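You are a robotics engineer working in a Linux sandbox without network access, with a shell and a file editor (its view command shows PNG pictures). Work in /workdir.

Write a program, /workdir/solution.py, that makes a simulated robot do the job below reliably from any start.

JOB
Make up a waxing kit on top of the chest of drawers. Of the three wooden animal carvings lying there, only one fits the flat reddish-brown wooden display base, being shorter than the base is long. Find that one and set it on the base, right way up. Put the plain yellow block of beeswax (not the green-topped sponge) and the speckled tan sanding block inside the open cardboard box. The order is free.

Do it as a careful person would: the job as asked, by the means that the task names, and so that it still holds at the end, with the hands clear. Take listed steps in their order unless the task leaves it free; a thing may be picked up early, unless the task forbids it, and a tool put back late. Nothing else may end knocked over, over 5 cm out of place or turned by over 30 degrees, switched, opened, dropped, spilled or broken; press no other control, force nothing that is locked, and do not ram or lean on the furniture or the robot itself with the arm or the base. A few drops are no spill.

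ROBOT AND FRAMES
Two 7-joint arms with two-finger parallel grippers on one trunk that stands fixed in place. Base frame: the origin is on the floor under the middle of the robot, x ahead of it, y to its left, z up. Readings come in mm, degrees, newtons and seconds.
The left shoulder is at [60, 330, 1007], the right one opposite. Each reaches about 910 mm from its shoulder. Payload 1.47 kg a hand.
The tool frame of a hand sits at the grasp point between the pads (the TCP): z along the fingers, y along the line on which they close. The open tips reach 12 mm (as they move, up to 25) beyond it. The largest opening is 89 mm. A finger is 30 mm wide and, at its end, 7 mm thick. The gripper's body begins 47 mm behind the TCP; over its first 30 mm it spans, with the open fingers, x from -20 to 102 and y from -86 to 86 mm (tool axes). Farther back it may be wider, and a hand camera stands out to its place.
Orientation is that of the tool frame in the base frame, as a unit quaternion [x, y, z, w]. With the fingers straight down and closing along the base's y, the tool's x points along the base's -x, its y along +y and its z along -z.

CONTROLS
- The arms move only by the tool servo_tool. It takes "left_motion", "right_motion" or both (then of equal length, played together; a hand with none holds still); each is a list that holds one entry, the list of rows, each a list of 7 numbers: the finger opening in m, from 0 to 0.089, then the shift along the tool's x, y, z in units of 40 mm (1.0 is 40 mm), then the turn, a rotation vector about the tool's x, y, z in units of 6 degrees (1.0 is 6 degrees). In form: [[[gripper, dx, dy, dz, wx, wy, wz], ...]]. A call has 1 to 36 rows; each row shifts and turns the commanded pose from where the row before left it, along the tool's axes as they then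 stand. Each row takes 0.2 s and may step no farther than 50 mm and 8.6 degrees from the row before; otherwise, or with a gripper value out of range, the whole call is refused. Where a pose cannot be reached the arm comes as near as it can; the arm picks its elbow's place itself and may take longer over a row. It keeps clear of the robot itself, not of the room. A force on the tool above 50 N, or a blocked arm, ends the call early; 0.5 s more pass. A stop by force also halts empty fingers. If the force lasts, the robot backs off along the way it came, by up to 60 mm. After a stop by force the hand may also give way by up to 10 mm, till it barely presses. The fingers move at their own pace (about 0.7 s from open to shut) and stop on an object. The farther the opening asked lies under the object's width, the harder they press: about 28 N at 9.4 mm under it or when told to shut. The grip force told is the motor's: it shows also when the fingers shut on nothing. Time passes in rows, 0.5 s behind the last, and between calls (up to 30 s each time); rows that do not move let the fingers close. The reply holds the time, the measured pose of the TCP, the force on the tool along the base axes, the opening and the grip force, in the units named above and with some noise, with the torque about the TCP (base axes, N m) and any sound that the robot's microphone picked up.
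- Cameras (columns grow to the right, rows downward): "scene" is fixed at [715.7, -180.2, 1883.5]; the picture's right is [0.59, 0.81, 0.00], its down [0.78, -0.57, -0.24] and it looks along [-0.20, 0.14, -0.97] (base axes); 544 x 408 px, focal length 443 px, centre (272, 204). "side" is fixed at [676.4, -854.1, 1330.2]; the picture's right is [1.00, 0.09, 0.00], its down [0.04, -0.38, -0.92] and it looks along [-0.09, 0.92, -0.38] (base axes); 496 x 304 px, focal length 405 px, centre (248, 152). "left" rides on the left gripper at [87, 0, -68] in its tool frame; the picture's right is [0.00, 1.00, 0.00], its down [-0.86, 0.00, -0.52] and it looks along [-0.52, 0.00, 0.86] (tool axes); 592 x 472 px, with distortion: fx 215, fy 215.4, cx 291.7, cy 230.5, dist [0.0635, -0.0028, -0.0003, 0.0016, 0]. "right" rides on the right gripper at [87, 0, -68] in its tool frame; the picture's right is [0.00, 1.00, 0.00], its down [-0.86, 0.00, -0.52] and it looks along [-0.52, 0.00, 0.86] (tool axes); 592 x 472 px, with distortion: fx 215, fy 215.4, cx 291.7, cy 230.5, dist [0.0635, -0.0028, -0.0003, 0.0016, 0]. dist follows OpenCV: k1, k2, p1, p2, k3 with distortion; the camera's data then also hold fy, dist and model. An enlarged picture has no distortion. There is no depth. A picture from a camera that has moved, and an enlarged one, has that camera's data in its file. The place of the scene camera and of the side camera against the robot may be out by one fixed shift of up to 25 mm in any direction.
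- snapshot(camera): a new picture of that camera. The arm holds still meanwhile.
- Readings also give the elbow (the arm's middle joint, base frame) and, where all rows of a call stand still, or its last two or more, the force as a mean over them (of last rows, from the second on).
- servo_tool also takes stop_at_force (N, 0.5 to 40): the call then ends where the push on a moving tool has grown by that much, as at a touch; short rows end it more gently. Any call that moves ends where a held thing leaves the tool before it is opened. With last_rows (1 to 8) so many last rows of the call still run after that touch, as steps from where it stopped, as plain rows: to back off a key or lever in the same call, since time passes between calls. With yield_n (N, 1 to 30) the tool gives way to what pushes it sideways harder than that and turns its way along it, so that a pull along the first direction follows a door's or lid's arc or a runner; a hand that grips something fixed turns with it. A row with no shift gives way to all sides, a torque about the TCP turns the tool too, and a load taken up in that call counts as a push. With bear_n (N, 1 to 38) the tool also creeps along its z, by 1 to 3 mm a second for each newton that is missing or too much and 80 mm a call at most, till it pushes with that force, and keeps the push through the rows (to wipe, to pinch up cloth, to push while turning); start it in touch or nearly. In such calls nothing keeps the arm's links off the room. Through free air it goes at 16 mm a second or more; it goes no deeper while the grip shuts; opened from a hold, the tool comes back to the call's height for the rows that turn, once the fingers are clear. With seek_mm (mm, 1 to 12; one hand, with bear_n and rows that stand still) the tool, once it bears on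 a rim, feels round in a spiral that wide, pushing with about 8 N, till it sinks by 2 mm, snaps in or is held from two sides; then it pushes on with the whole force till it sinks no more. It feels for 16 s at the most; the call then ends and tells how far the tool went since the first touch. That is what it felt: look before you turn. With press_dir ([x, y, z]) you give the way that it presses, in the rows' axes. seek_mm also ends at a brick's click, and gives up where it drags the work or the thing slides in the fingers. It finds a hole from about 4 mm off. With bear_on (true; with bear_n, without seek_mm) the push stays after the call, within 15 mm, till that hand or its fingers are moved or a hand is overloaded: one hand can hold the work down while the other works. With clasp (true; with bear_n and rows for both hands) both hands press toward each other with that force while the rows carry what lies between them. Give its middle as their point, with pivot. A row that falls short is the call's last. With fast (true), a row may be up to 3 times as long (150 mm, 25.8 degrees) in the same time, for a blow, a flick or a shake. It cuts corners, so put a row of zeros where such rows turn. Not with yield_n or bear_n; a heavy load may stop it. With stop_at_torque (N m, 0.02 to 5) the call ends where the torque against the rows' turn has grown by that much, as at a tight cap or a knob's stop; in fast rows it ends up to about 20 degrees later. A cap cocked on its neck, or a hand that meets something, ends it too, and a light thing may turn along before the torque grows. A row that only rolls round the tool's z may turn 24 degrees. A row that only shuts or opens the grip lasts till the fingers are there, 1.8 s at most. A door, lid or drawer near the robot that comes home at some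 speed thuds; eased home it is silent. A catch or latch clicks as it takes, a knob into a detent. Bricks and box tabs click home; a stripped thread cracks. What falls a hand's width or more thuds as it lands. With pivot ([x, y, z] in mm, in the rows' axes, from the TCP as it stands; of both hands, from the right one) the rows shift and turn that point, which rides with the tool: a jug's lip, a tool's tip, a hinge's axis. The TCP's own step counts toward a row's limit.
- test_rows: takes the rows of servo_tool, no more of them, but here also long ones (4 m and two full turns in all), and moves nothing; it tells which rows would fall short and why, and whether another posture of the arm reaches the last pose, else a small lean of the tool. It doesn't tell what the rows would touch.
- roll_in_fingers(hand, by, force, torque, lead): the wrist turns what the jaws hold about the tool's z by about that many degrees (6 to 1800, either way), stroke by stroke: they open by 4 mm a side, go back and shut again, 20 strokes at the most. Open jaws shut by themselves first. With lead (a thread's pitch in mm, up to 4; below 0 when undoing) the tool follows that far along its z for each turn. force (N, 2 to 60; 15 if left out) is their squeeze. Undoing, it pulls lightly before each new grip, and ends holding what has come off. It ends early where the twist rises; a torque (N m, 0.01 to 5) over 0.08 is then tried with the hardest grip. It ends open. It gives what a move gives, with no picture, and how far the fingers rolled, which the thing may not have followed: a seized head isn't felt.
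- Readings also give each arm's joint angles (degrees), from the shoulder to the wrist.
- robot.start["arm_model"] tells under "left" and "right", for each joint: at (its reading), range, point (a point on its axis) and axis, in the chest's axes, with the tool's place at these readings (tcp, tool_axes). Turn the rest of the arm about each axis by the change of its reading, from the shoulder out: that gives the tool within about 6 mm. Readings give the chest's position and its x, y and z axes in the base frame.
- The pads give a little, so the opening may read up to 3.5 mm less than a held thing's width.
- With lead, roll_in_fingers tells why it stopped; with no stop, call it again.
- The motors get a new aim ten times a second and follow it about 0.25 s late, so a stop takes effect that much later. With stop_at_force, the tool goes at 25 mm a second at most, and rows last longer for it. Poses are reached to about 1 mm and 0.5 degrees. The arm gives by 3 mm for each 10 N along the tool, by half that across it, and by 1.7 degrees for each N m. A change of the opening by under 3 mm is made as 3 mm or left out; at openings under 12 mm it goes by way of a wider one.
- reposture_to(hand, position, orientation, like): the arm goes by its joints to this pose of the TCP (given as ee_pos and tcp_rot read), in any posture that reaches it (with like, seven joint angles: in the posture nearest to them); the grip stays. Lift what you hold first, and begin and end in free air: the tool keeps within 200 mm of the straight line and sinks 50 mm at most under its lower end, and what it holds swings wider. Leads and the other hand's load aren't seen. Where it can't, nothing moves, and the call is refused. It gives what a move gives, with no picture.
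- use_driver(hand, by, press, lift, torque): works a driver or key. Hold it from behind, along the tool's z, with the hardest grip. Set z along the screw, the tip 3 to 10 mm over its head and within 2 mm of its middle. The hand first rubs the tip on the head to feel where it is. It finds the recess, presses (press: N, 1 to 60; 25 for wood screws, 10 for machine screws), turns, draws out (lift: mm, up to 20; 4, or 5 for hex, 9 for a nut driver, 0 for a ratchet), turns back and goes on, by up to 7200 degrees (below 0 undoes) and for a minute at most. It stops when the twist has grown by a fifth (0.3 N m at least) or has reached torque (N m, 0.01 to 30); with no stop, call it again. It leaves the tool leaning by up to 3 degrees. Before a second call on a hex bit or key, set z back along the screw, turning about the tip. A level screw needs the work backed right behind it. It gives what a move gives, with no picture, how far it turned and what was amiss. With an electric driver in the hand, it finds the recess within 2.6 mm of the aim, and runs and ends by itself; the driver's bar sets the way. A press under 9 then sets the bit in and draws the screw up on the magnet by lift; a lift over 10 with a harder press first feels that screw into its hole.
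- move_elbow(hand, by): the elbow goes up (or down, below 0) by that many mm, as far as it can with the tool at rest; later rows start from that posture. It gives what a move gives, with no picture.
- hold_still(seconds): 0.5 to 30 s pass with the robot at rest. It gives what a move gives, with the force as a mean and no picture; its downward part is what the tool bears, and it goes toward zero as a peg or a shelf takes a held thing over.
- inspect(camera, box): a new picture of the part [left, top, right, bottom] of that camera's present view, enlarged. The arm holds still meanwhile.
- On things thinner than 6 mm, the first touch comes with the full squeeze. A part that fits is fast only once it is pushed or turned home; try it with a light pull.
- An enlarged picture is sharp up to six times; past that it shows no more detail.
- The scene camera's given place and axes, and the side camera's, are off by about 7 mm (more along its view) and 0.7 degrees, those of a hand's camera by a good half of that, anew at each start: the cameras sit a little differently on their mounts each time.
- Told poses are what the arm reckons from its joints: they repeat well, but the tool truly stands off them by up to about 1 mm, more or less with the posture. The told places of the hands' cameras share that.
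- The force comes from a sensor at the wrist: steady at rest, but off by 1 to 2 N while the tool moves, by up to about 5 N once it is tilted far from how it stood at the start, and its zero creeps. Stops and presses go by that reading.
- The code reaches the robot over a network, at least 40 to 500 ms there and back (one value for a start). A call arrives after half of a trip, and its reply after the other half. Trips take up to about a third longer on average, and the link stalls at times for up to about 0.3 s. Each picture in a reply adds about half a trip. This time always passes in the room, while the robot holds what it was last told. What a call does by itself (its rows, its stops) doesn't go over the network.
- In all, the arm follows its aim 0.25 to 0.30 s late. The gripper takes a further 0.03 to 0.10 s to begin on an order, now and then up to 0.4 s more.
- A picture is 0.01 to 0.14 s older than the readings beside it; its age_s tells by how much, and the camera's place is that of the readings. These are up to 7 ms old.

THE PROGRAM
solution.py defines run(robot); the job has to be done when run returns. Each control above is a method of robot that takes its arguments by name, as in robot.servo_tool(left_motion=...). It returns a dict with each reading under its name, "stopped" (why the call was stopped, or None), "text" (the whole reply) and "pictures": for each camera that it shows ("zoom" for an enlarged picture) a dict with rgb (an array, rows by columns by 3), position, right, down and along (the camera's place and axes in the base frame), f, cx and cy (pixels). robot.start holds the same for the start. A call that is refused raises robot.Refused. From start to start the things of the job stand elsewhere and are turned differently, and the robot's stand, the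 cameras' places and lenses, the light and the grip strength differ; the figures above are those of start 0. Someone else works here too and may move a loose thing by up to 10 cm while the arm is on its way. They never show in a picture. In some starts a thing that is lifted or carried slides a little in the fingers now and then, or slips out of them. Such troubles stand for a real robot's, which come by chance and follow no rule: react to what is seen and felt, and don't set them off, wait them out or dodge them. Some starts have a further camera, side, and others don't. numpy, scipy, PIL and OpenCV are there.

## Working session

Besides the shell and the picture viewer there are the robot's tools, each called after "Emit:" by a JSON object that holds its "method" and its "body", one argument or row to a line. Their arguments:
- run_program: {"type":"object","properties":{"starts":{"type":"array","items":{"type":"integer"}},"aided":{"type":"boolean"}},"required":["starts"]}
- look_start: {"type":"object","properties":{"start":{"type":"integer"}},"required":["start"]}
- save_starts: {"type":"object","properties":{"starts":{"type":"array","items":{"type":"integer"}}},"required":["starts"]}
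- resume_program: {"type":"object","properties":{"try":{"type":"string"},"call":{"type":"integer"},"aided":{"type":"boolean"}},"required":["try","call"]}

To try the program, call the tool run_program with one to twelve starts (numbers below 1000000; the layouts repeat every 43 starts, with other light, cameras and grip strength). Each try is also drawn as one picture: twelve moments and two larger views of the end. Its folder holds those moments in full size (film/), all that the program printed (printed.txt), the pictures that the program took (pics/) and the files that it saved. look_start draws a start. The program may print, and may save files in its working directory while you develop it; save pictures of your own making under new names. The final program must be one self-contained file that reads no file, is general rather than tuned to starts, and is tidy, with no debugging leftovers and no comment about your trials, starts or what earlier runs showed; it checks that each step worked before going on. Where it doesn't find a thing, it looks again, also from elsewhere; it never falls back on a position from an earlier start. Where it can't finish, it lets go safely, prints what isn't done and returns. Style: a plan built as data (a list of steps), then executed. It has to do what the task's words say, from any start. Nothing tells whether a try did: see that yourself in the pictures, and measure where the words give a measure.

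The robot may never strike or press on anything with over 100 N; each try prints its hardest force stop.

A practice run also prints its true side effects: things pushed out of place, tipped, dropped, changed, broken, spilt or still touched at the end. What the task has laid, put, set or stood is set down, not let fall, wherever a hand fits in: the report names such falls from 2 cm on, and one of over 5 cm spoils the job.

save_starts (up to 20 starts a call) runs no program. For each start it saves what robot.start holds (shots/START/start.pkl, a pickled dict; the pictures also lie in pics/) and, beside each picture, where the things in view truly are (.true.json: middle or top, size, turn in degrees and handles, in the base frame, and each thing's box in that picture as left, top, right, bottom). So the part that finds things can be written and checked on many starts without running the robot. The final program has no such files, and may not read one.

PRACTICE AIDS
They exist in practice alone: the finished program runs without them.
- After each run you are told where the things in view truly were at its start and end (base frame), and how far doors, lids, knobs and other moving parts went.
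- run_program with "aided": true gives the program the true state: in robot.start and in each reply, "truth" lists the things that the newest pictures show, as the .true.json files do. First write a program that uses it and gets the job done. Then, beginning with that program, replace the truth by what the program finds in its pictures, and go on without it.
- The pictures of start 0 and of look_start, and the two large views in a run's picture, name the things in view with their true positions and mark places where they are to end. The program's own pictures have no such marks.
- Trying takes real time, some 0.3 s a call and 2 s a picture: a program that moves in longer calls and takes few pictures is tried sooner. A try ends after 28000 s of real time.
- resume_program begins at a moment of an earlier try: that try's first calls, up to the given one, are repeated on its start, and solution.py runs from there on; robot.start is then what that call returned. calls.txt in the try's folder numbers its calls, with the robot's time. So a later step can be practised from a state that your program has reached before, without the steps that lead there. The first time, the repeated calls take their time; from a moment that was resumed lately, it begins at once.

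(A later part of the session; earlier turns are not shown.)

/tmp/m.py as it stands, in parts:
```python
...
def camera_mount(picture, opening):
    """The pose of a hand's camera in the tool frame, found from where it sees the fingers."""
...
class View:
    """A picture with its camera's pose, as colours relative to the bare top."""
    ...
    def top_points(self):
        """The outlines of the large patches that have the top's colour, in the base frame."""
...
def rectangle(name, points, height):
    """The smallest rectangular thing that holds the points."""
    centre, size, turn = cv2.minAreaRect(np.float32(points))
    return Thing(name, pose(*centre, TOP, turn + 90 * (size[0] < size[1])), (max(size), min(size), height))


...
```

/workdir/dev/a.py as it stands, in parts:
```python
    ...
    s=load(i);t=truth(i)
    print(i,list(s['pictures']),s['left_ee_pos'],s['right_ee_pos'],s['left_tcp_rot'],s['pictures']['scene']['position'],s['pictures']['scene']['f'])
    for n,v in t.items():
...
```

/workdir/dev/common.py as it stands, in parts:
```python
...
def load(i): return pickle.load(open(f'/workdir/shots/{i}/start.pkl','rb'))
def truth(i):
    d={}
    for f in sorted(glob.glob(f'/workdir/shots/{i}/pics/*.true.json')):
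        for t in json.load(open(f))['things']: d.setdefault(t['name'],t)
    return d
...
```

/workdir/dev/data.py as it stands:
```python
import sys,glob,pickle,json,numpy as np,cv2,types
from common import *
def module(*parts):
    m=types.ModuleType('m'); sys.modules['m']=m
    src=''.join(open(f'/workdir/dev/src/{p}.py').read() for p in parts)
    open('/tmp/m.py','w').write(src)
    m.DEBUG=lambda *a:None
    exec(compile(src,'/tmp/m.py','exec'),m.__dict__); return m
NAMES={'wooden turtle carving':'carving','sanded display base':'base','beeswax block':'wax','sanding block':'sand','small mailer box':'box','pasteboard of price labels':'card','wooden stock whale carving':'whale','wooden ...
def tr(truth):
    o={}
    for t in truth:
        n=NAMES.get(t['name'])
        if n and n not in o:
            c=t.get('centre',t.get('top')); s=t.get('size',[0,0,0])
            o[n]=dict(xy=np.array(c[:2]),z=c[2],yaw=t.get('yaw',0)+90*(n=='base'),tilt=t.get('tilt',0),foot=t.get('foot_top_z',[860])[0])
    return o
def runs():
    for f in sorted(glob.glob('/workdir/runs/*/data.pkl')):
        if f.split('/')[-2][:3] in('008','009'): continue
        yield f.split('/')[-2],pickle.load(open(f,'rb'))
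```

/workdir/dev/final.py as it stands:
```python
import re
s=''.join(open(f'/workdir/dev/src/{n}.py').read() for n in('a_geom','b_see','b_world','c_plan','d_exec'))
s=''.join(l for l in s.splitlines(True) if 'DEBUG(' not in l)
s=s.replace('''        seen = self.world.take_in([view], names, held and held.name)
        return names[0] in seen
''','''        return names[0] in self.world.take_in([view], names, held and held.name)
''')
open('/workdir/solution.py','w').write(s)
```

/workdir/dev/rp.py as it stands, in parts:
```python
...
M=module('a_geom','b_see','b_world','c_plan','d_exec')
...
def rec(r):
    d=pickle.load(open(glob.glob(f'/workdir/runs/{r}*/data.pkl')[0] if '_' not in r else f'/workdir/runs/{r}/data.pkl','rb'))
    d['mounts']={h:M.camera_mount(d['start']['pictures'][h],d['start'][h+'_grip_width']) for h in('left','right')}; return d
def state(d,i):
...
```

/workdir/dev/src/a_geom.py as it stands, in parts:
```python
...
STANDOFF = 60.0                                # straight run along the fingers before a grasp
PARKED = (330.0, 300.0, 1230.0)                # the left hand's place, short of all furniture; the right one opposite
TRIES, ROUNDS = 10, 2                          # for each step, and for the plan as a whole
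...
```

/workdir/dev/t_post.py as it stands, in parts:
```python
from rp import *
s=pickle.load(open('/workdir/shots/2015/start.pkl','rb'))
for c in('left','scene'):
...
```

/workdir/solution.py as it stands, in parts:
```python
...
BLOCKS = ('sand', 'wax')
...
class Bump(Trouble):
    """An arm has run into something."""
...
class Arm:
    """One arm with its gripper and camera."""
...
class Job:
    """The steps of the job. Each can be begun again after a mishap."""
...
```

```bash
cd /workdir/dev; cat > t_start.py <<'EOF'
from rp import *
import multiprocessing as mp
def one(p):
    s=pickle.load(open(p,'rb')); n=int(p.split('/')[-2])
    rough=M.View(s['pictures']['scene']).top_points()
    T=M.rectangle('top',rough,0) if len(rough) else None
    t={x['name']:x for f in glob.glob(p.replace('start.pkl','pics/*.true.json')) for x in (lambda j:j if isinstance(j,list) else j.get('things',j.get('truth')))(json.load(open(f)))}
    mounts=[np.round(M.camera_mount(s['pictures'][h],s[h+'_grip_width'])[:3,3]-(86.8,0,-68)) for h in('left','right')]
    return n,s['left_ee_pos'],s['right_ee_pos'],T and np.round(T.xy),T and np.round(T.size[:2]),t.get('dish sponge',{}).get('centre'),mounts
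with mp.Pool(2) as p: A=sorted(p.map(one,glob.glob('/workdir/shots/*/start.pkl')),key=lambda a:a[0])
print(len(A))
for a in A:
    if a[1][1]>200 or a[2][1]<-270 or a[2][1]>-50 or max(a[1][0],a[2][0])>400: print(a[0],a[0]%43,a[1],a[2])
X=np.array([np.r_[a[3],a[4]] for a in A if a[3] is not None]); print(len(X)); print(np.percentile(X,(0,2,10,50,90,98,100),axis=0).round())
for a in A:
    if a[3] is None or a[3][1]>260 or a[3][1]<-150 or a[3][0]<600 or a[3][0]>900: print('rough',a[0],a[3],a[4],a[5])
print(sorted({a[5][0] for a in A if a[5]}))
Mo=np.array([m for a in A for m in a[6]]); print(np.percentile(Mo,(0,2,50,98,100),axis=0))
EOF
timeout 570 python t_start.py
```

```text
140
14 14 [254.9, 386.6, 1231.7] [320.3, 4.2, 1213.6]
18 18 [360.2, 595.1, 1155.9] [349.8, -176.6, 1235.7]
32 32 [422.4, 510.7, 1172.0] [319.6, 16.5, 1168.9]
46 3 [343.4, 612.6, 1161.8] [364.0, -142.9, 1235.5]
57 14 [303.1, 350.1, 1180.8] [392.1, 13.1, 1148.1]
59 16 [369.2, 130.1, 1167.9] [413.3, -273.2, 1151.8]
2015 37 [461.8, 653.9, 1126.0] [349.8, -176.0, 1246.2]
4013 14 [287.4, 396.8, 1256.0] [318.2, 37.4, 1151.8]
4030 31 [459.6, 54.7, 1233.1] [310.5, -238.6, 1174.5]
4031 32 [366.0, 503.7, 1154.7] [320.9, 16.9, 1201.4]
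4056 14 [305.8, 435.5, 1187.4] [386.7, 61.5, 1126.2]
4074 32 [404.9, 473.0, 1163.1] [391.9, 0.1, 1146.4]
4099 14 [281.9, 367.5, 1255.8] [387.2, 57.5, 1126.0]
4103 18 [360.2, 595.2, 1182.3] [342.5, -189.9, 1197.3]
4117 32 [394.4, 436.4, 1164.7] [314.6, 60.7, 1206.6]
4122 37 [462.1, 653.8, 1125.8] [359.4, -155.1, 1204.8]
4142 14 [373.9, 427.5, 1252.8] [391.2, 16.7, 1148.0]
4160 32 [334.6, 493.5, 1151.0] [318.3, 35.6, 1224.1]
4185 14 [318.7, 334.9, 1237.4] [317.7, 39.8, 1192.4]
4203 32 [252.6, 387.3, 1255.7] [319.3, 17.2, 1175.6]
4228 14 [301.0, 423.8, 1240.8] [318.5, 34.3, 1204.3]
4251 37 [462.5, 653.5, 1126.0] [363.3, -146.1, 1220.4]
140
[[ 4.190e+02 -1.370e+02  6.140e+02  3.970e+02]
 [ 4.530e+02 -6.300e+01  6.500e+02  4.530e+02]
 [ 6.390e+02 -1.000e+00  7.040e+02  5.030e+02]
 [ 7.480e+02  7.500e+01  9.960e+02  5.100e+02]
 [ 8.050e+02  3.390e+02  1.040e+03  5.180e+02]
 [ 8.150e+02  6.350e+02  1.060e+03  5.430e+02]
 [ 8.180e+02  6.970e+02  1.259e+03  5.810e+02]]
rough 14 [469. 583.] [1025.  510.] None
rough 15 [749. 285.] [618. 510.] None
rough 29 [786. 269.] [668. 518.] None
rough 32 [497. 640.] [1037.  517.] None
rough 50 [733. 318.] [651. 510.] None
rough 51 [781. 312.] [683. 503.] None
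rough 57 [451. 592.] [922. 494.] None
rough 4013 [518. 557.] [926. 508.] None
rough 4028 [801. 273.] [697. 509.] None
rough 4031 [419. 697.] [774. 512.] None
rough 4056 [467. 585.] [1042.  504.] None
rough 4074 [554. 590.] [929. 512.] None
rough 4099 [453. 594.] [999. 508.] None
rough 4117 [522. 622.] [1040.  506.] None
rough 4142 [483. 561.] [951. 511.] None
rough 4160 [501. 633.] [1011.  503.] None
rough 4185 [506. 530.] [864. 508.] None
rough 4203 [420. 697.] [774. 508.] None
rough 4228 [456. 626.] [997. 517.] None
[748.0]
[[-10.    -5.   -10.  ]
 [ -7.    -4.    -8.  ]
 [  0.     0.     0.  ]
 [  5.42   5.42   8.  ]
 [  8.     6.    12.  ]]
```

```bash
cd /workdir/dev; sed -i "s/# the left hand's place, short of all furniture; the right one opposite/# where the left hand waits; the right one waits opposite/" src/a_geom.py; python final.py; cd ..; python -m py_compile solution.py; awk 'length>120' solution.py; grep -n "PARKED" solution.py
```

```text
35:PARKED = (330.0, 300.0, 1230.0)                # where the left hand waits; the right one waits opposite
1239:        for way, length in (((0, 0, 1), FREE_HEIGHT - self.at[2, 3]), ((-1, 0, 0), self.at[0, 3] - PARKED[0])):
1248:            self.swing_to(hand_pose(*np.multiply(PARKED, (1, np.sign(SHOULDERS[self.hand][1]), 1)), 0, 10))
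```

Emit:
{"method": "run_program", "body": {
  "starts": [2015,46,4103,4056,4031,4030,4010,4028,4041]
}}

```text
start 2015: the program ran to its end; ended at 292 s after 151 calls; force stops 0; side effects: none; picture: runs/030_start2015/film.png
truly, at the start (base frame, mm): wooden turtle carving middle [601.0, 223.0, 872.0], turned 11.0 degrees; sanded display base middle [748.0, 197.0, 870.0], turned -145.0 degrees; beeswax block middle [541.0, -206.0, 872.0], turned 153.0 degrees; small mailer box top [825.0, -94.0, 863.0], turned -135.0 degrees; sanding block middle [689.0, -365.0, 875.0], turned 83.0 degrees; wooden stock dolphin carving middle [666.0, 730.0, 976.0], turned -177.0 degrees; wooden stock dolphin carving middle [658.0, 820.0, 976.0], turned 180.0 degrees; wooden stock dolphin carving middle [658.0, 910.0, 976.0], turned -175.0 degrees; dish sponge middle [748.0, 471.0, 876.0]; wooden stock dolphin carving middle [662.0, 1000.0, 976.0], turned -176.0 degrees; wooden stock whale carving middle [630.0, 351.0, 879.0], turned 0.0 degrees; wooden stock dolphin carving middle [873.0, 730.0, 976.0], turned 179.0 degrees
truly, at the end (base frame, mm): wooden turtle carving middle [749.0, 199.0, 892.0], turned -55.0 degrees; sanded display base middle [748.0, 197.0, 870.0], turned -145.0 degrees; beeswax block middle [868.0, -55.0, 876.0], turned -2.0 degrees; small mailer box top [825.0, -93.0, 863.0], turned -135.0 degrees; sanding block middle [797.0, -122.0, 879.0], turned 5.0 degrees
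truly, parts that move: small mailer box front long flap turns from 0 (shut) to 110 (open) degrees: 104 at the start, 100.7 to 104 on the way, 100.8 at the end; small mailer box second short flap turns from 0 (shut) to 110 (open) degrees: 102 at the start, 102 to 102.1 on the way, 102.1 at the end; small mailer box first short flap turns from 0 (shut) to 110 (open) degrees: 98 at the start, 98 to 99.8 on the way, 99.8 at the end; small mailer box back long flap turns from 0 (shut) to 110 (open) degrees: 100 at the start, 100 to 100.5 on the way, 100.5 at the end; top chest drawer slides from 0 (shut) to 393 (open) mm: 0 at the start, 0 to 0 on the way, 0 at the end
The waxing kit is made up.

start 46: the program ran to its end; ended at 420 s after 194 calls; force stops 0; side effects: none; picture: runs/030_start46/film.png
truly, at the start (base frame, mm): wooden turtle carving middle [594.0, 294.0, 872.0], turned -2.0 degrees; sanded display base middle [812.0, 266.0, 870.0], turned -95.0 degrees; beeswax block middle [639.0, -86.0, 872.0], turned 100.0 degrees; small mailer box top [872.0, -59.0, 863.0], turned 171.0 degrees; sanding block middle [586.0, -302.0, 875.0], turned 29.0 degrees; wooden stock dolphin carving middle [666.0, 780.0, 976.0], turned -177.0 degrees; wooden stock dolphin carving middle [658.0, 870.0, 976.0], turned 180.0 degrees
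truly, at the end (base frame, mm): wooden turtle carving middle [812.0, 267.0, 892.0], turned -4.0 degrees; sanded display base middle [812.0, 266.0, 870.0], turned -95.0 degrees; beeswax block middle [929.0, -63.0, 876.0], turned 39.0 degrees; small mailer box top [871.0, -58.0, 863.0], turned 171.0 degrees; sanding block middle [832.0, -50.0, 879.0], turned 31.0 degrees
truly, parts that move: small mailer box second short flap turns from 0 (shut) to 110 (open) degrees: 102 at the start, 96.2 to 102.7 on the way, 100.7 at the end; small mailer box front long flap turns from 0 (shut) to 110 (open) degrees: 104 at the start, 104 to 105.3 on the way, 105.3 at the end; small mailer box back long flap turns from 0 (shut) to 110 (open) degrees: 100 at the start, 100 to 100.1 on the way, 100.1 at the end; top chest drawer slides from 0 (shut) to 393 (open) mm: 0 at the start, 0 to 0 on the way, 0 at the end; second chest drawer slides from 0 (shut) to 393 (open) mm: 0 at the start, 0 to 0 on the way, 0 at the end; small mailer box first short flap turns from 0 (shut) to 110 (open) degrees: 97.2 at the start, 96.7 to 101.3 on the way, 99.1 at the end
Trying to put the sanding block in the box: the beeswax slipped out of the fingers.
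Trying to put the beeswax in the box: the beeswax slipped out of the fingers.
The waxing kit is made up.

start 4103: the program ran to its end; ended at 350 s after 169 calls; force stops 0; side effects: none; picture: runs/030_start4103/film.png
truly, at the start (base frame, mm): wooden turtle carving middle [688.0, 197.0, 872.0], turned -28.0 degrees; sanded display base middle [858.0, 180.0, 870.0], turned -110.0 degrees; beeswax block middle [783.0, 21.0, 872.0], turned 38.0 degrees; small mailer box top [892.0, -232.0, 863.0], turned -111.0 degrees; sanding block middle [643.0, -268.0, 875.0], turned 7.0 degrees; wooden stock dolphin carving middle [716.0, 780.0, 976.0], turned -177.0 degrees
truly, at the end (base frame, mm): wooden turtle carving middle [857.0, 181.0, 892.0], turned -21.0 degrees; sanded display base middle [858.0, 180.0, 870.0], turned -110.0 degrees; beeswax block middle [917.0, -181.0, 876.0], turned 21.0 degrees; small mailer box top [893.0, -236.0, 863.0], turned -111.0 degrees; sanding block middle [880.0, -272.0, 879.0], turned 29.0 degrees
truly, parts that move: small mailer box front long flap turns from 0 (shut) to 110 (open) degrees: 104 at the start, 104 to 104.1 on the way, 104.1 at the end; small mailer box second short flap turns from 0 (shut) to 110 (open) degrees: 102 at the start, 100.5 to 102 on the way, 100.5 at the end; small mailer box first short flap turns from 0 (shut) to 110 (open) degrees: 98 at the start, 97.2 to 101.9 on the way, 101.9 at the end; small mailer box back long flap turns from 0 (shut) to 110 (open) degrees: 100 at the start, 100 to 100.7 on the way, 100.7 at the end; top chest drawer slides from 0 (shut) to 393 (open) mm: 0 at the start, 0 to 0 on the way, 0 at the end; second chest drawer slides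 from 0 (shut) to 393 (open) mm: 0 at the start, 0 to 0 on the way, 0 at the end
The waxing kit is made up.

start 4056: the program ran to its end; ended at 178 s after 101 calls; force stops 0; side effects: none; picture: runs/030_start4056/film.png
truly, at the start (base frame, mm): wooden turtle carving middle [371.0, 393.0, 872.0], turned 135.0 degrees; sanded display base middle [475.0, 681.0, 870.0], turned -36.0 degrees; beeswax block middle [766.0, 206.0, 872.0], turned 51.0 degrees; small mailer box top [608.0, 502.0, 863.0], turned 72.0 degrees; sanding block middle [732.0, 336.0, 875.0], turned 10.0 degrees; small mailer box back long flap middle [541.0, 523.0, 973.0], turned to 100.0 degrees (shut 0.0, open 110.0); small mailer box first short flap middle [574.0, 393.0, 969.0], turned to 98.0 degrees (shut 0.0, open 110.0); turtle price label middle [462.0, 347.0, 861.0], turned -45.0 degrees; whale price label middle [484.0, 370.0, 861.0], turned -45.0 degrees; dolphin price label middle [497.0, 312.0, 861.0], turned -45.0 degrees; wooden stock whale carving middle [245.0, 646.0, 879.0], turned 45.0 degrees; pasteboard of price labels middle [491.0, 341.0, 861.0], turned 45.0 degrees; shark price label middle [520.0, 334.0, 861.0], turned -45.0 degrees; small mailer box front long flap middle [677.0, 480.0, 973.0], turned to 104.0 degrees (shut 0.0, open 110.0); small mailer box middle [608.0, 502.0, 897.0], turned 72.0 degrees; small mailer box second short flap middle [643.0, 613.0, 968.0], turned to 102.0 degrees (shut 0.0, open 110.0)
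truly, at the end (base frame, mm): wooden turtle carving middle [477.0, 684.0, 892.0], turned -126.0 degrees; sanded display base middle [475.0, 681.0, 870.0], turned -36.0 degrees; beeswax block middle [628.0, 558.0, 876.0], turned 25.0 degrees; small mailer box top [608.0, 502.0, 863.0], turned 72.0 degrees; sanding block middle [594.0, 464.0, 879.0], turned 32.0 degrees; small mailer box first short flap middle [574.0, 393.0, 969.0], turned to 98.0 degrees (shut 0.0, open 110.0); turtle price label middle [462.0, 347.0, 861.0], turned -45.0 degrees; small mailer box back long flap middle [541.0, 523.0, 973.0], turned to 100.1 degrees (shut 0.0, open 110.0); dolphin price label middle [497.0, 312.0, 861.0], turned -45.0 degrees; pasteboard of price labels middle [491.0, 341.0, 861.0], turned 45.0 degrees; whale price label middle [484.0, 370.0, 861.0], turned -45.0 degrees; shark price label middle [520.0, 334.0, 861.0], turned -45.0 degrees
truly, parts that move: small mailer box back long flap turns from 0 (shut) to 110 (open) degrees: 100 at the start, 100 to 100.1 on the way, 100.1 at the end; small mailer box first short flap turns from 0 (shut) to 110 (open) degrees: 98 at the start, 98 to 98 on the way, 98 at the end; small mailer box front long flap turns from 0 (shut) to 110 (open) degrees: 104 at the start, 104 to 104 on the way, 104 at the end; small mailer box second short flap turns from 0 (shut) to 110 (open) degrees: 102 at the start, 102 to 102 on the way, 102 at the end; top chest drawer slides from 0 (shut) to 393 (open) mm: 0 at the start, 0 to 0 on the way, 0 at the end
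The waxing kit is made up.

start 4031: the program ran to its end; ended at 217 s after 129 calls; force stops 0; side effects: none; picture: runs/030_start4031/film.png
truly, at the start (base frame, mm): wooden turtle carving middle [358.0, 513.0, 872.0], turned 92.0 degrees; sanded display base middle [463.0, 725.0, 870.0], turned 54.0 degrees; beeswax block middle [531.0, 443.0, 872.0], turned -39.0 degrees; small mailer box top [771.0, 520.0, 863.0], turned -39.0 degrees; sanding block middle [721.0, 208.0, 875.0], turned 114.0 degrees; whale price label middle [431.0, 438.0, 861.0], turned -45.0 degrees; turtle price label middle [408.0, 415.0, 861.0], turned -45.0 degrees; pasteboard of price labels middle [437.0, 409.0, 861.0], turned 45.0 degrees; shark price label middle [466.0, 402.0, 861.0], turned -45.0 degrees; dolphin price label middle [443.0, 380.0, 861.0], turned -45.0 degrees; small mailer box first short flap middle [681.0, 592.0, 969.0], turned to 98.0 degrees (shut 0.0, open 110.0); wooden stock whale carving middle [191.0, 714.0, 879.0], turned 45.0 degrees; small mailer box front long flap middle [726.0, 464.0, 973.0], turned to 104.0 degrees (shut 0.0, open 110.0); top chest drawer middle [458.0, 571.0, 730.0], slid to 0.0 (shut 0.0, open 393.0)
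truly, at the end (base frame, mm): wooden turtle carving middle [466.0, 724.0, 892.0], turned 144.0 degrees; sanded display base middle [463.0, 725.0, 870.0], turned 54.0 degrees; beeswax block middle [817.0, 488.0, 876.0], turned 8.0 degrees; small mailer box top [770.0, 520.0, 863.0], turned -39.0 degrees; sanding block middle [742.0, 545.0, 879.0], turned -180.0 degrees; dolphin price label middle [443.0, 380.0, 861.0], turned -45.0 degrees; turtle price label middle [408.0, 415.0, 861.0], turned -45.0 degrees; pasteboard of price labels middle [437.0, 409.0, 861.0], turned 45.0 degrees; shark price label middle [466.0, 402.0, 861.0], turned -45.0 degrees; whale price label middle [431.0, 438.0, 861.0], turned -45.0 degrees
truly, parts that move: small mailer box first short flap turns from 0 (shut) to 110 (open) degrees: 98 at the start, 98 to 101.1 on the way, 101 at the end; small mailer box front long flap turns from 0 (shut) to 110 (open) degrees: 104 at the start, 104 to 104.1 on the way, 104.1 at the end; top chest drawer slides from 0 (shut) to 393 (open) mm: 0 at the start, 0 to 0 on the way, 0 at the end; small mailer box second short flap turns from 0 (shut) to 110 (open) degrees: 102 at the start, 102 to 102 on the way, 102 at the end; small mailer box back long flap turns from 0 (shut) to 110 (open) degrees: 100 at the start, 100 to 103.7 on the way, 103.7 at the end; second chest drawer slides from 0 (shut) to 393 (open) mm: 0 at the start, 0 to 0 on the way, 0 at the end
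The waxing kit is made up.

start 4030: the program ran to its end; ended at 288 s after 153 calls; force stops 0; side effects: none; picture: runs/030_start4030/film.png
truly, at the start (base frame, mm): wooden turtle carving middle [563.0, -7.0, 872.0], turned -57.0 degrees; sanded display base middle [730.0, 47.0, 870.0], turned 0.0 degrees; beeswax block middle [611.0, -291.0, 872.0], turned 157.0 degrees; small mailer box top [823.0, -189.0, 863.0], turned -137.0 degrees; sanding block middle [689.0, -416.0, 875.0], turned 91.0 degrees; dolphin price label middle [572.0, -218.0, 861.0], turned -90.0 degrees; turtle price label middle [572.0, -168.0, 861.0], turned -90.0 degrees; pasteboard of price labels middle [588.0, -193.0, 861.0], turned 0.0 degrees; wooden stock whale carving middle [630.0, 197.0, 879.0], turned 0.0 degrees; shark price label middle [604.0, -218.0, 861.0], turned -90.0 degrees; whale price label middle [604.0, -168.0, 861.0], turned -90.0 degrees
truly, at the end (base frame, mm): wooden turtle carving middle [731.0, 49.0, 892.0], turned -91.0 degrees; sanded display base middle [730.0, 47.0, 870.0], turned 0.0 degrees; beeswax block middle [867.0, -150.0, 876.0], turned -5.0 degrees; small mailer box top [823.0, -188.0, 863.0], turned -138.0 degrees; sanding block middle [794.0, -215.0, 879.0], turned -177.0 degrees; dolphin price label middle [572.0, -218.0, 861.0], turned -90.0 degrees
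truly, parts that move: small mailer box front long flap turns from 0 (shut) to 110 (open) degrees: 104 at the start, 100.8 to 104 on the way, 101.1 at the end; small mailer box second short flap turns from 0 (shut) to 110 (open) degrees: 102 at the start, 102 to 102.1 on the way, 102.1 at the end; small mailer box first short flap turns from 0 (shut) to 110 (open) degrees: 98 at the start, 98 to 99.4 on the way, 99.4 at the end; small mailer box back long flap turns from 0 (shut) to 110 (open) degrees: 100 at the start, 100 to 100.2 on the way, 100.2 at the end; top chest drawer slides from 0 (shut) to 393 (open) mm: 0 at the start, 0 to 0 on the way, 0 at the end; second chest drawer slides from 0 (shut) to 393 (open) mm: 0 at the start, 0 to 0 on the way, 0 at the end
The waxing kit is made up.

start 4010: the program ran to its end; ended at 318 s after 151 calls; force stops 0; side effects: none; picture: runs/030_start4010/film.png
truly, at the start (base frame, mm): wooden turtle carving middle [552.0, 157.0, 872.0], turned 143.0 degrees; sanded display base middle [704.0, 170.0, 870.0], turned 151.0 degrees; beeswax block middle [592.0, -319.0, 872.0], turned 158.0 degrees; small mailer box top [777.0, -57.0, 863.0], turned 66.0 degrees; sanding block middle [806.0, -372.0, 875.0], turned -133.0 degrees
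truly, at the end (base frame, mm): wooden turtle carving middle [705.0, 172.0, 892.0], turned -120.0 degrees; sanded display base middle [704.0, 170.0, 870.0], turned 151.0 degrees; beeswax block middle [806.0, -8.0, 876.0], turned -161.0 degrees; small mailer box top [778.0, -59.0, 863.0], turned 66.0 degrees; sanding block middle [763.0, -97.0, 879.0], turned -154.0 degrees
truly, parts that move: small mailer box back long flap turns from 0 (shut) to 110 (open) degrees: 100 at the start, 100 to 100.9 on the way, 100.9 at the end; small mailer box first short flap turns from 0 (shut) to 110 (open) degrees: 98 at the start, 98 to 98.1 on the way, 98.1 at the end; small mailer box second short flap turns from 0 (shut) to 110 (open) degrees: 102 at the start, 102 to 102.1 on the way, 102.1 at the end; small mailer box front long flap turns from 0 (shut) to 110 (open) degrees: 104 at the start, 104 to 105.5 on the way, 105.5 at the end; top chest drawer slides from 0 (shut) to 393 (open) mm: 0 at the start, 0 to 0 on the way, 0 at the end
The waxing kit is made up.

start 4028: the program ran to its end; ended at 412 s after 222 calls; force stops 0; side effects: none; picture: runs/030_start4028/film.png
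truly, at the start (base frame, mm): wooden turtle carving middle [604.0, 6.0, 872.0], turned -151.0 degrees; sanded display base middle [780.0, 105.0, 870.0], turned 0.0 degrees; beeswax block middle [652.0, -236.0, 872.0], turned 166.0 degrees; small mailer box top [831.0, -113.0, 863.0], turned 48.0 degrees; sanding block middle [598.0, -388.0, 875.0], turned -163.0 degrees; dolphin price label middle [622.0, -160.0, 861.0], turned -90.0 degrees; turtle price label middle [622.0, -110.0, 861.0], turned -90.0 degrees; pasteboard of price labels middle [638.0, -135.0, 861.0], turned 0.0 degrees; shark price label middle [654.0, -160.0, 861.0], turned -90.0 degrees; whale price label middle [654.0, -110.0, 861.0], turned -90.0 degrees; small mailer box first short flap middle [755.0, -198.0, 969.0], turned to 98.0 degrees (shut 0.0, open 110.0)
truly, at the end (base frame, mm): wooden turtle carving middle [782.0, 103.0, 892.0], turned 102.0 degrees; sanded display base middle [780.0, 105.0, 870.0], turned 0.0 degrees; beeswax block middle [875.0, -73.0, 876.0], turned -179.0 degrees; small mailer box top [832.0, -113.0, 863.0], turned 48.0 degrees; sanding block middle [806.0, -144.0, 879.0], turned -172.0 degrees
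truly, parts that move: small mailer box first short flap turns from 0 (shut) to 110 (open) degrees: 98 at the start, 98 to 98.1 on the way, 98.1 at the end; small mailer box back long flap turns from 0 (shut) to 110 (open) degrees: 100 at the start, 100 to 101.5 on the way, 101.5 at the end; small mailer box second short flap turns from 0 (shut) to 110 (open) degrees: 102 at the start, 102 to 102.1 on the way, 102.1 at the end; small mailer box front long flap turns from 0 (shut) to 110 (open) degrees: 104 at the start, 103.9 to 104 on the way, 104 at the end; top chest drawer slides from 0 (shut) to 393 (open) mm: 0 at the start, 0 to 0 on the way, 0 at the end
Trying to set the carving that fits on the display base: the short carving is not where it was.
Trying to put the beeswax in the box: the beeswax slipped out of the fingers.
Trying to put the beeswax in the box: the beeswax slipped out of the fingers.
The waxing kit is made up.

start 4041: the program ran to its end; ended at 318 s after 171 calls; force stops 0; side effects: none; picture: runs/030_start4041/film.png
truly, at the start (base frame, mm): wooden turtle carving middle [588.0, 173.0, 872.0], turned 60.0 degrees; sanded display base middle [765.0, 186.0, 870.0], turned 146.0 degrees; beeswax block middle [556.0, -267.0, 872.0], turned -168.0 degrees; small mailer box top [792.0, -42.0, 863.0], turned 22.0 degrees; sanding block middle [756.0, -302.0, 875.0], turned 4.0 degrees; turtle price label middle [572.0, 0.0, 861.0], turned -90.0 degrees; whale price label middle [604.0, 0.0, 861.0], turned -90.0 degrees; pasteboard of price labels middle [588.0, -25.0, 861.0], turned 0.0 degrees; dolphin price label middle [572.0, -50.0, 861.0], turned -90.0 degrees; shark price label middle [604.0, -50.0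, 861.0], turned -90.0 degrees; small mailer box first short flap middle [686.0, -85.0, 969.0], turned to 98.0 degrees (shut 0.0, open 110.0)
truly, at the end (base frame, mm): wooden turtle carving middle [765.0, 185.0, 892.0], turned 55.0 degrees; sanded display base middle [765.0, 186.0, 870.0], turned 146.0 degrees; beeswax block middle [850.0, -24.0, 876.0], turned 156.0 degrees; small mailer box top [792.0, -41.0, 863.0], turned 22.0 degrees; sanding block middle [756.0, -57.0, 879.0], turned -17.0 degrees
truly, parts that move: small mailer box first short flap turns from 0 (shut) to 110 (open) degrees: 98 at the start, 98 to 98.1 on the way, 98.1 at the end; small mailer box back long flap turns from 0 (shut) to 110 (open) degrees: 100 at the start, 90.9 to 101.3 on the way, 101 at the end; small mailer box front long flap turns from 0 (shut) to 110 (open) degrees: 104 at the start, 103.9 to 104 on the way, 104 at the end; small mailer box second short flap turns from 0 (shut) to 110 (open) degrees: 102 at the start, 102 to 102.4 on the way, 102.4 at the end; top chest drawer slides from 0 (shut) to 393 (open) mm: 0 at the start, 0 to 0 on the way, 0 at the end
Trying to set the carving that fits on the display base: the short carving slipped out of the fingers.
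The waxing kit is made up.
```

```bash
cd /workdir/dev; cp ../solution.py final_v3.py; cat ../solution.py > /tmp/s.py; cat >> /tmp/s.py <<'EOF'


_swing, _travel, _n = Arm.swing_to, Job.travel, {'swing': 0, 'travel': 0}
def swing_to(self, tool):
    _swing(self, tool); _n['swing'] += 1
    if _n['swing'] == 4:
        raise Bump('faked stop in a swing')
def travel(self, arm, goal):
    _travel(self, arm, goal)
    if arm.load and arm.load.name in BLOCKS and not _n['travel']:
        _n['travel'] = 1
        raise Bump('faked stop with a load')
Arm.swing_to, Job.travel = swing_to, travel
EOF
cp /tmp/s.py ../solution.py
```

```text
(no output)
```

Emit:
{"method": "run_program", "body": {
  "starts": [4056],
  "aided": true
}}

```text
start 4056: the program ran to its end; ended at 123 s after 61 calls; force stops 0; side effects: none; picture: runs/031_start4056/film.png
truly, at the start (base frame, mm): wooden turtle carving middle [371.0, 393.0, 872.0], turned 135.0 degrees; sanded display base middle [475.0, 681.0, 870.0], turned -36.0 degrees; beeswax block middle [766.0, 206.0, 872.0], turned 51.0 degrees; small mailer box top [608.0, 502.0, 863.0], turned 72.0 degrees; sanding block middle [732.0, 336.0, 875.0], turned 10.0 degrees; small mailer box back long flap middle [541.0, 523.0, 973.0], turned to 100.0 degrees (shut 0.0, open 110.0); small mailer box first short flap middle [574.0, 393.0, 969.0], turned to 98.0 degrees (shut 0.0, open 110.0); turtle price label middle [462.0, 347.0, 861.0], turned -45.0 degrees; whale price label middle [484.0, 370.0, 861.0], turned -45.0 degrees; dolphin price label middle [497.0, 312.0, 861.0], turned -45.0 degrees; wooden stock whale carving middle [245.0, 646.0, 879.0], turned 45.0 degrees; pasteboard of price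 labels middle [491.0, 341.0, 861.0], turned 45.0 degrees; shark price label middle [520.0, 334.0, 861.0], turned -45.0 degrees; small mailer box front long flap middle [677.0, 480.0, 973.0], turned to 104.0 degrees (shut 0.0, open 110.0); small mailer box middle [608.0, 502.0, 897.0], turned 72.0 degrees; small mailer box second short flap middle [643.0, 613.0, 968.0], turned to 102.0 degrees (shut 0.0, open 110.0)
truly, at the end (base frame, mm): wooden turtle carving middle [478.0, 684.0, 892.0], turned -127.0 degrees; sanded display base middle [475.0, 681.0, 870.0], turned -36.0 degrees; beeswax block middle [766.0, 206.0, 872.0], turned 51.0 degrees; small mailer box top [608.0, 502.0, 863.0], turned 72.0 degrees; sanding block middle [725.0, 335.0, 875.0], turned 11.0 degrees; turtle price label middle [462.0, 347.0, 861.0], turned -45.0 degrees; whale price label middle [484.0, 370.0, 861.0], turned -45.0 degrees; pasteboard of price labels middle [491.0, 341.0, 861.0], turned 45.0 degrees; small mailer box first short flap middle [574.0, 393.0, 969.0], turned to 98.0 degrees (shut 0.0, open 110.0); dolphin price label middle [497.0, 312.0, 861.0], turned -45.0 degrees; shark price label middle [520.0, 334.0, 861.0], turned -45.0 degrees; small mailer box back long flap middle [541.0, 523.0, 973.0], turned to 100.0 degrees (shut 0.0, open 110.0); small mailer box middle [608.0, 502.0, 897.0], turned 72.0 degrees; wooden stock whale carving middle [245.0, 646.0, 879.0], turned 45.0 degrees; small mailer box front long flap middle [677.0, 480.0, 973.0], turned to 104.0 degrees (shut 0.0, open 110.0); top chest drawer middle [422.0, 535.0, 730.0], slid to 0.0 (shut 0.0, open 393.0)
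truly, parts that move: small mailer box back long flap turns from 0 (shut) to 110 (open) degrees: 100 at the start, 100 to 100 on the way, 100 at the end; small mailer box first short flap turns from 0 (shut) to 110 (open) degrees: 98 at the start, 98 to 98 on the way, 98 at the end; small mailer box front long flap turns from 0 (shut) to 110 (open) degrees: 104 at the start, 104 to 104 on the way, 104 at the end; small mailer box second short flap turns from 0 (shut) to 110 (open) degrees: 102 at the start, 102 to 102 on the way, 102 at the end; top chest drawer slides from 0 (shut) to 393 (open) mm: 0 at the start, 0 to 0 on the way, 0 at the end
Trying to look over the top: faked stop in a swing.
Trying to put the sanding block in the box: faked stop with a load.
Trying to free the hands: the sanding block slipped out of the fingers.
The sanding block slipped from the hand and lies where it fell.
Not done: put the sanding block in the box; put the beeswax in the box.
```

```bash
cd /workdir; cp dev/final_v3.py solution.py; ls -d runs/03*_start4056
```

```text
runs/030_start4056
runs/031_start4056
```

```bash
cd /workdir; cmp solution.py dev/final_v3.py && echo clean; python -c "print([43*(130+3*i)+l for i,l in enumerate((0,1,2,4,5,6,7,8,9,10,12,13))]); print([43*(170+3*i)+l for i,l in enumerate((15,16,17,19,20,21,22,23,24,25,26,27))]); print([43*(210+3*i)+l for i,l in enumerate((28,30,33,34,35,36,38,39,40,41,37,32))])"
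```

```text
clean
[5590, 5720, 5850, 5981, 6111, 6241, 6371, 6501, 6631, 6761, 6892, 7022]
[7325, 7455, 7585, 7716, 7846, 7976, 8106, 8236, 8366, 8496, 8626, 8756]
[9058, 9189, 9321, 9451, 9581, 9711, 9842, 9972, 10102, 10232, 10357, 10481]
```

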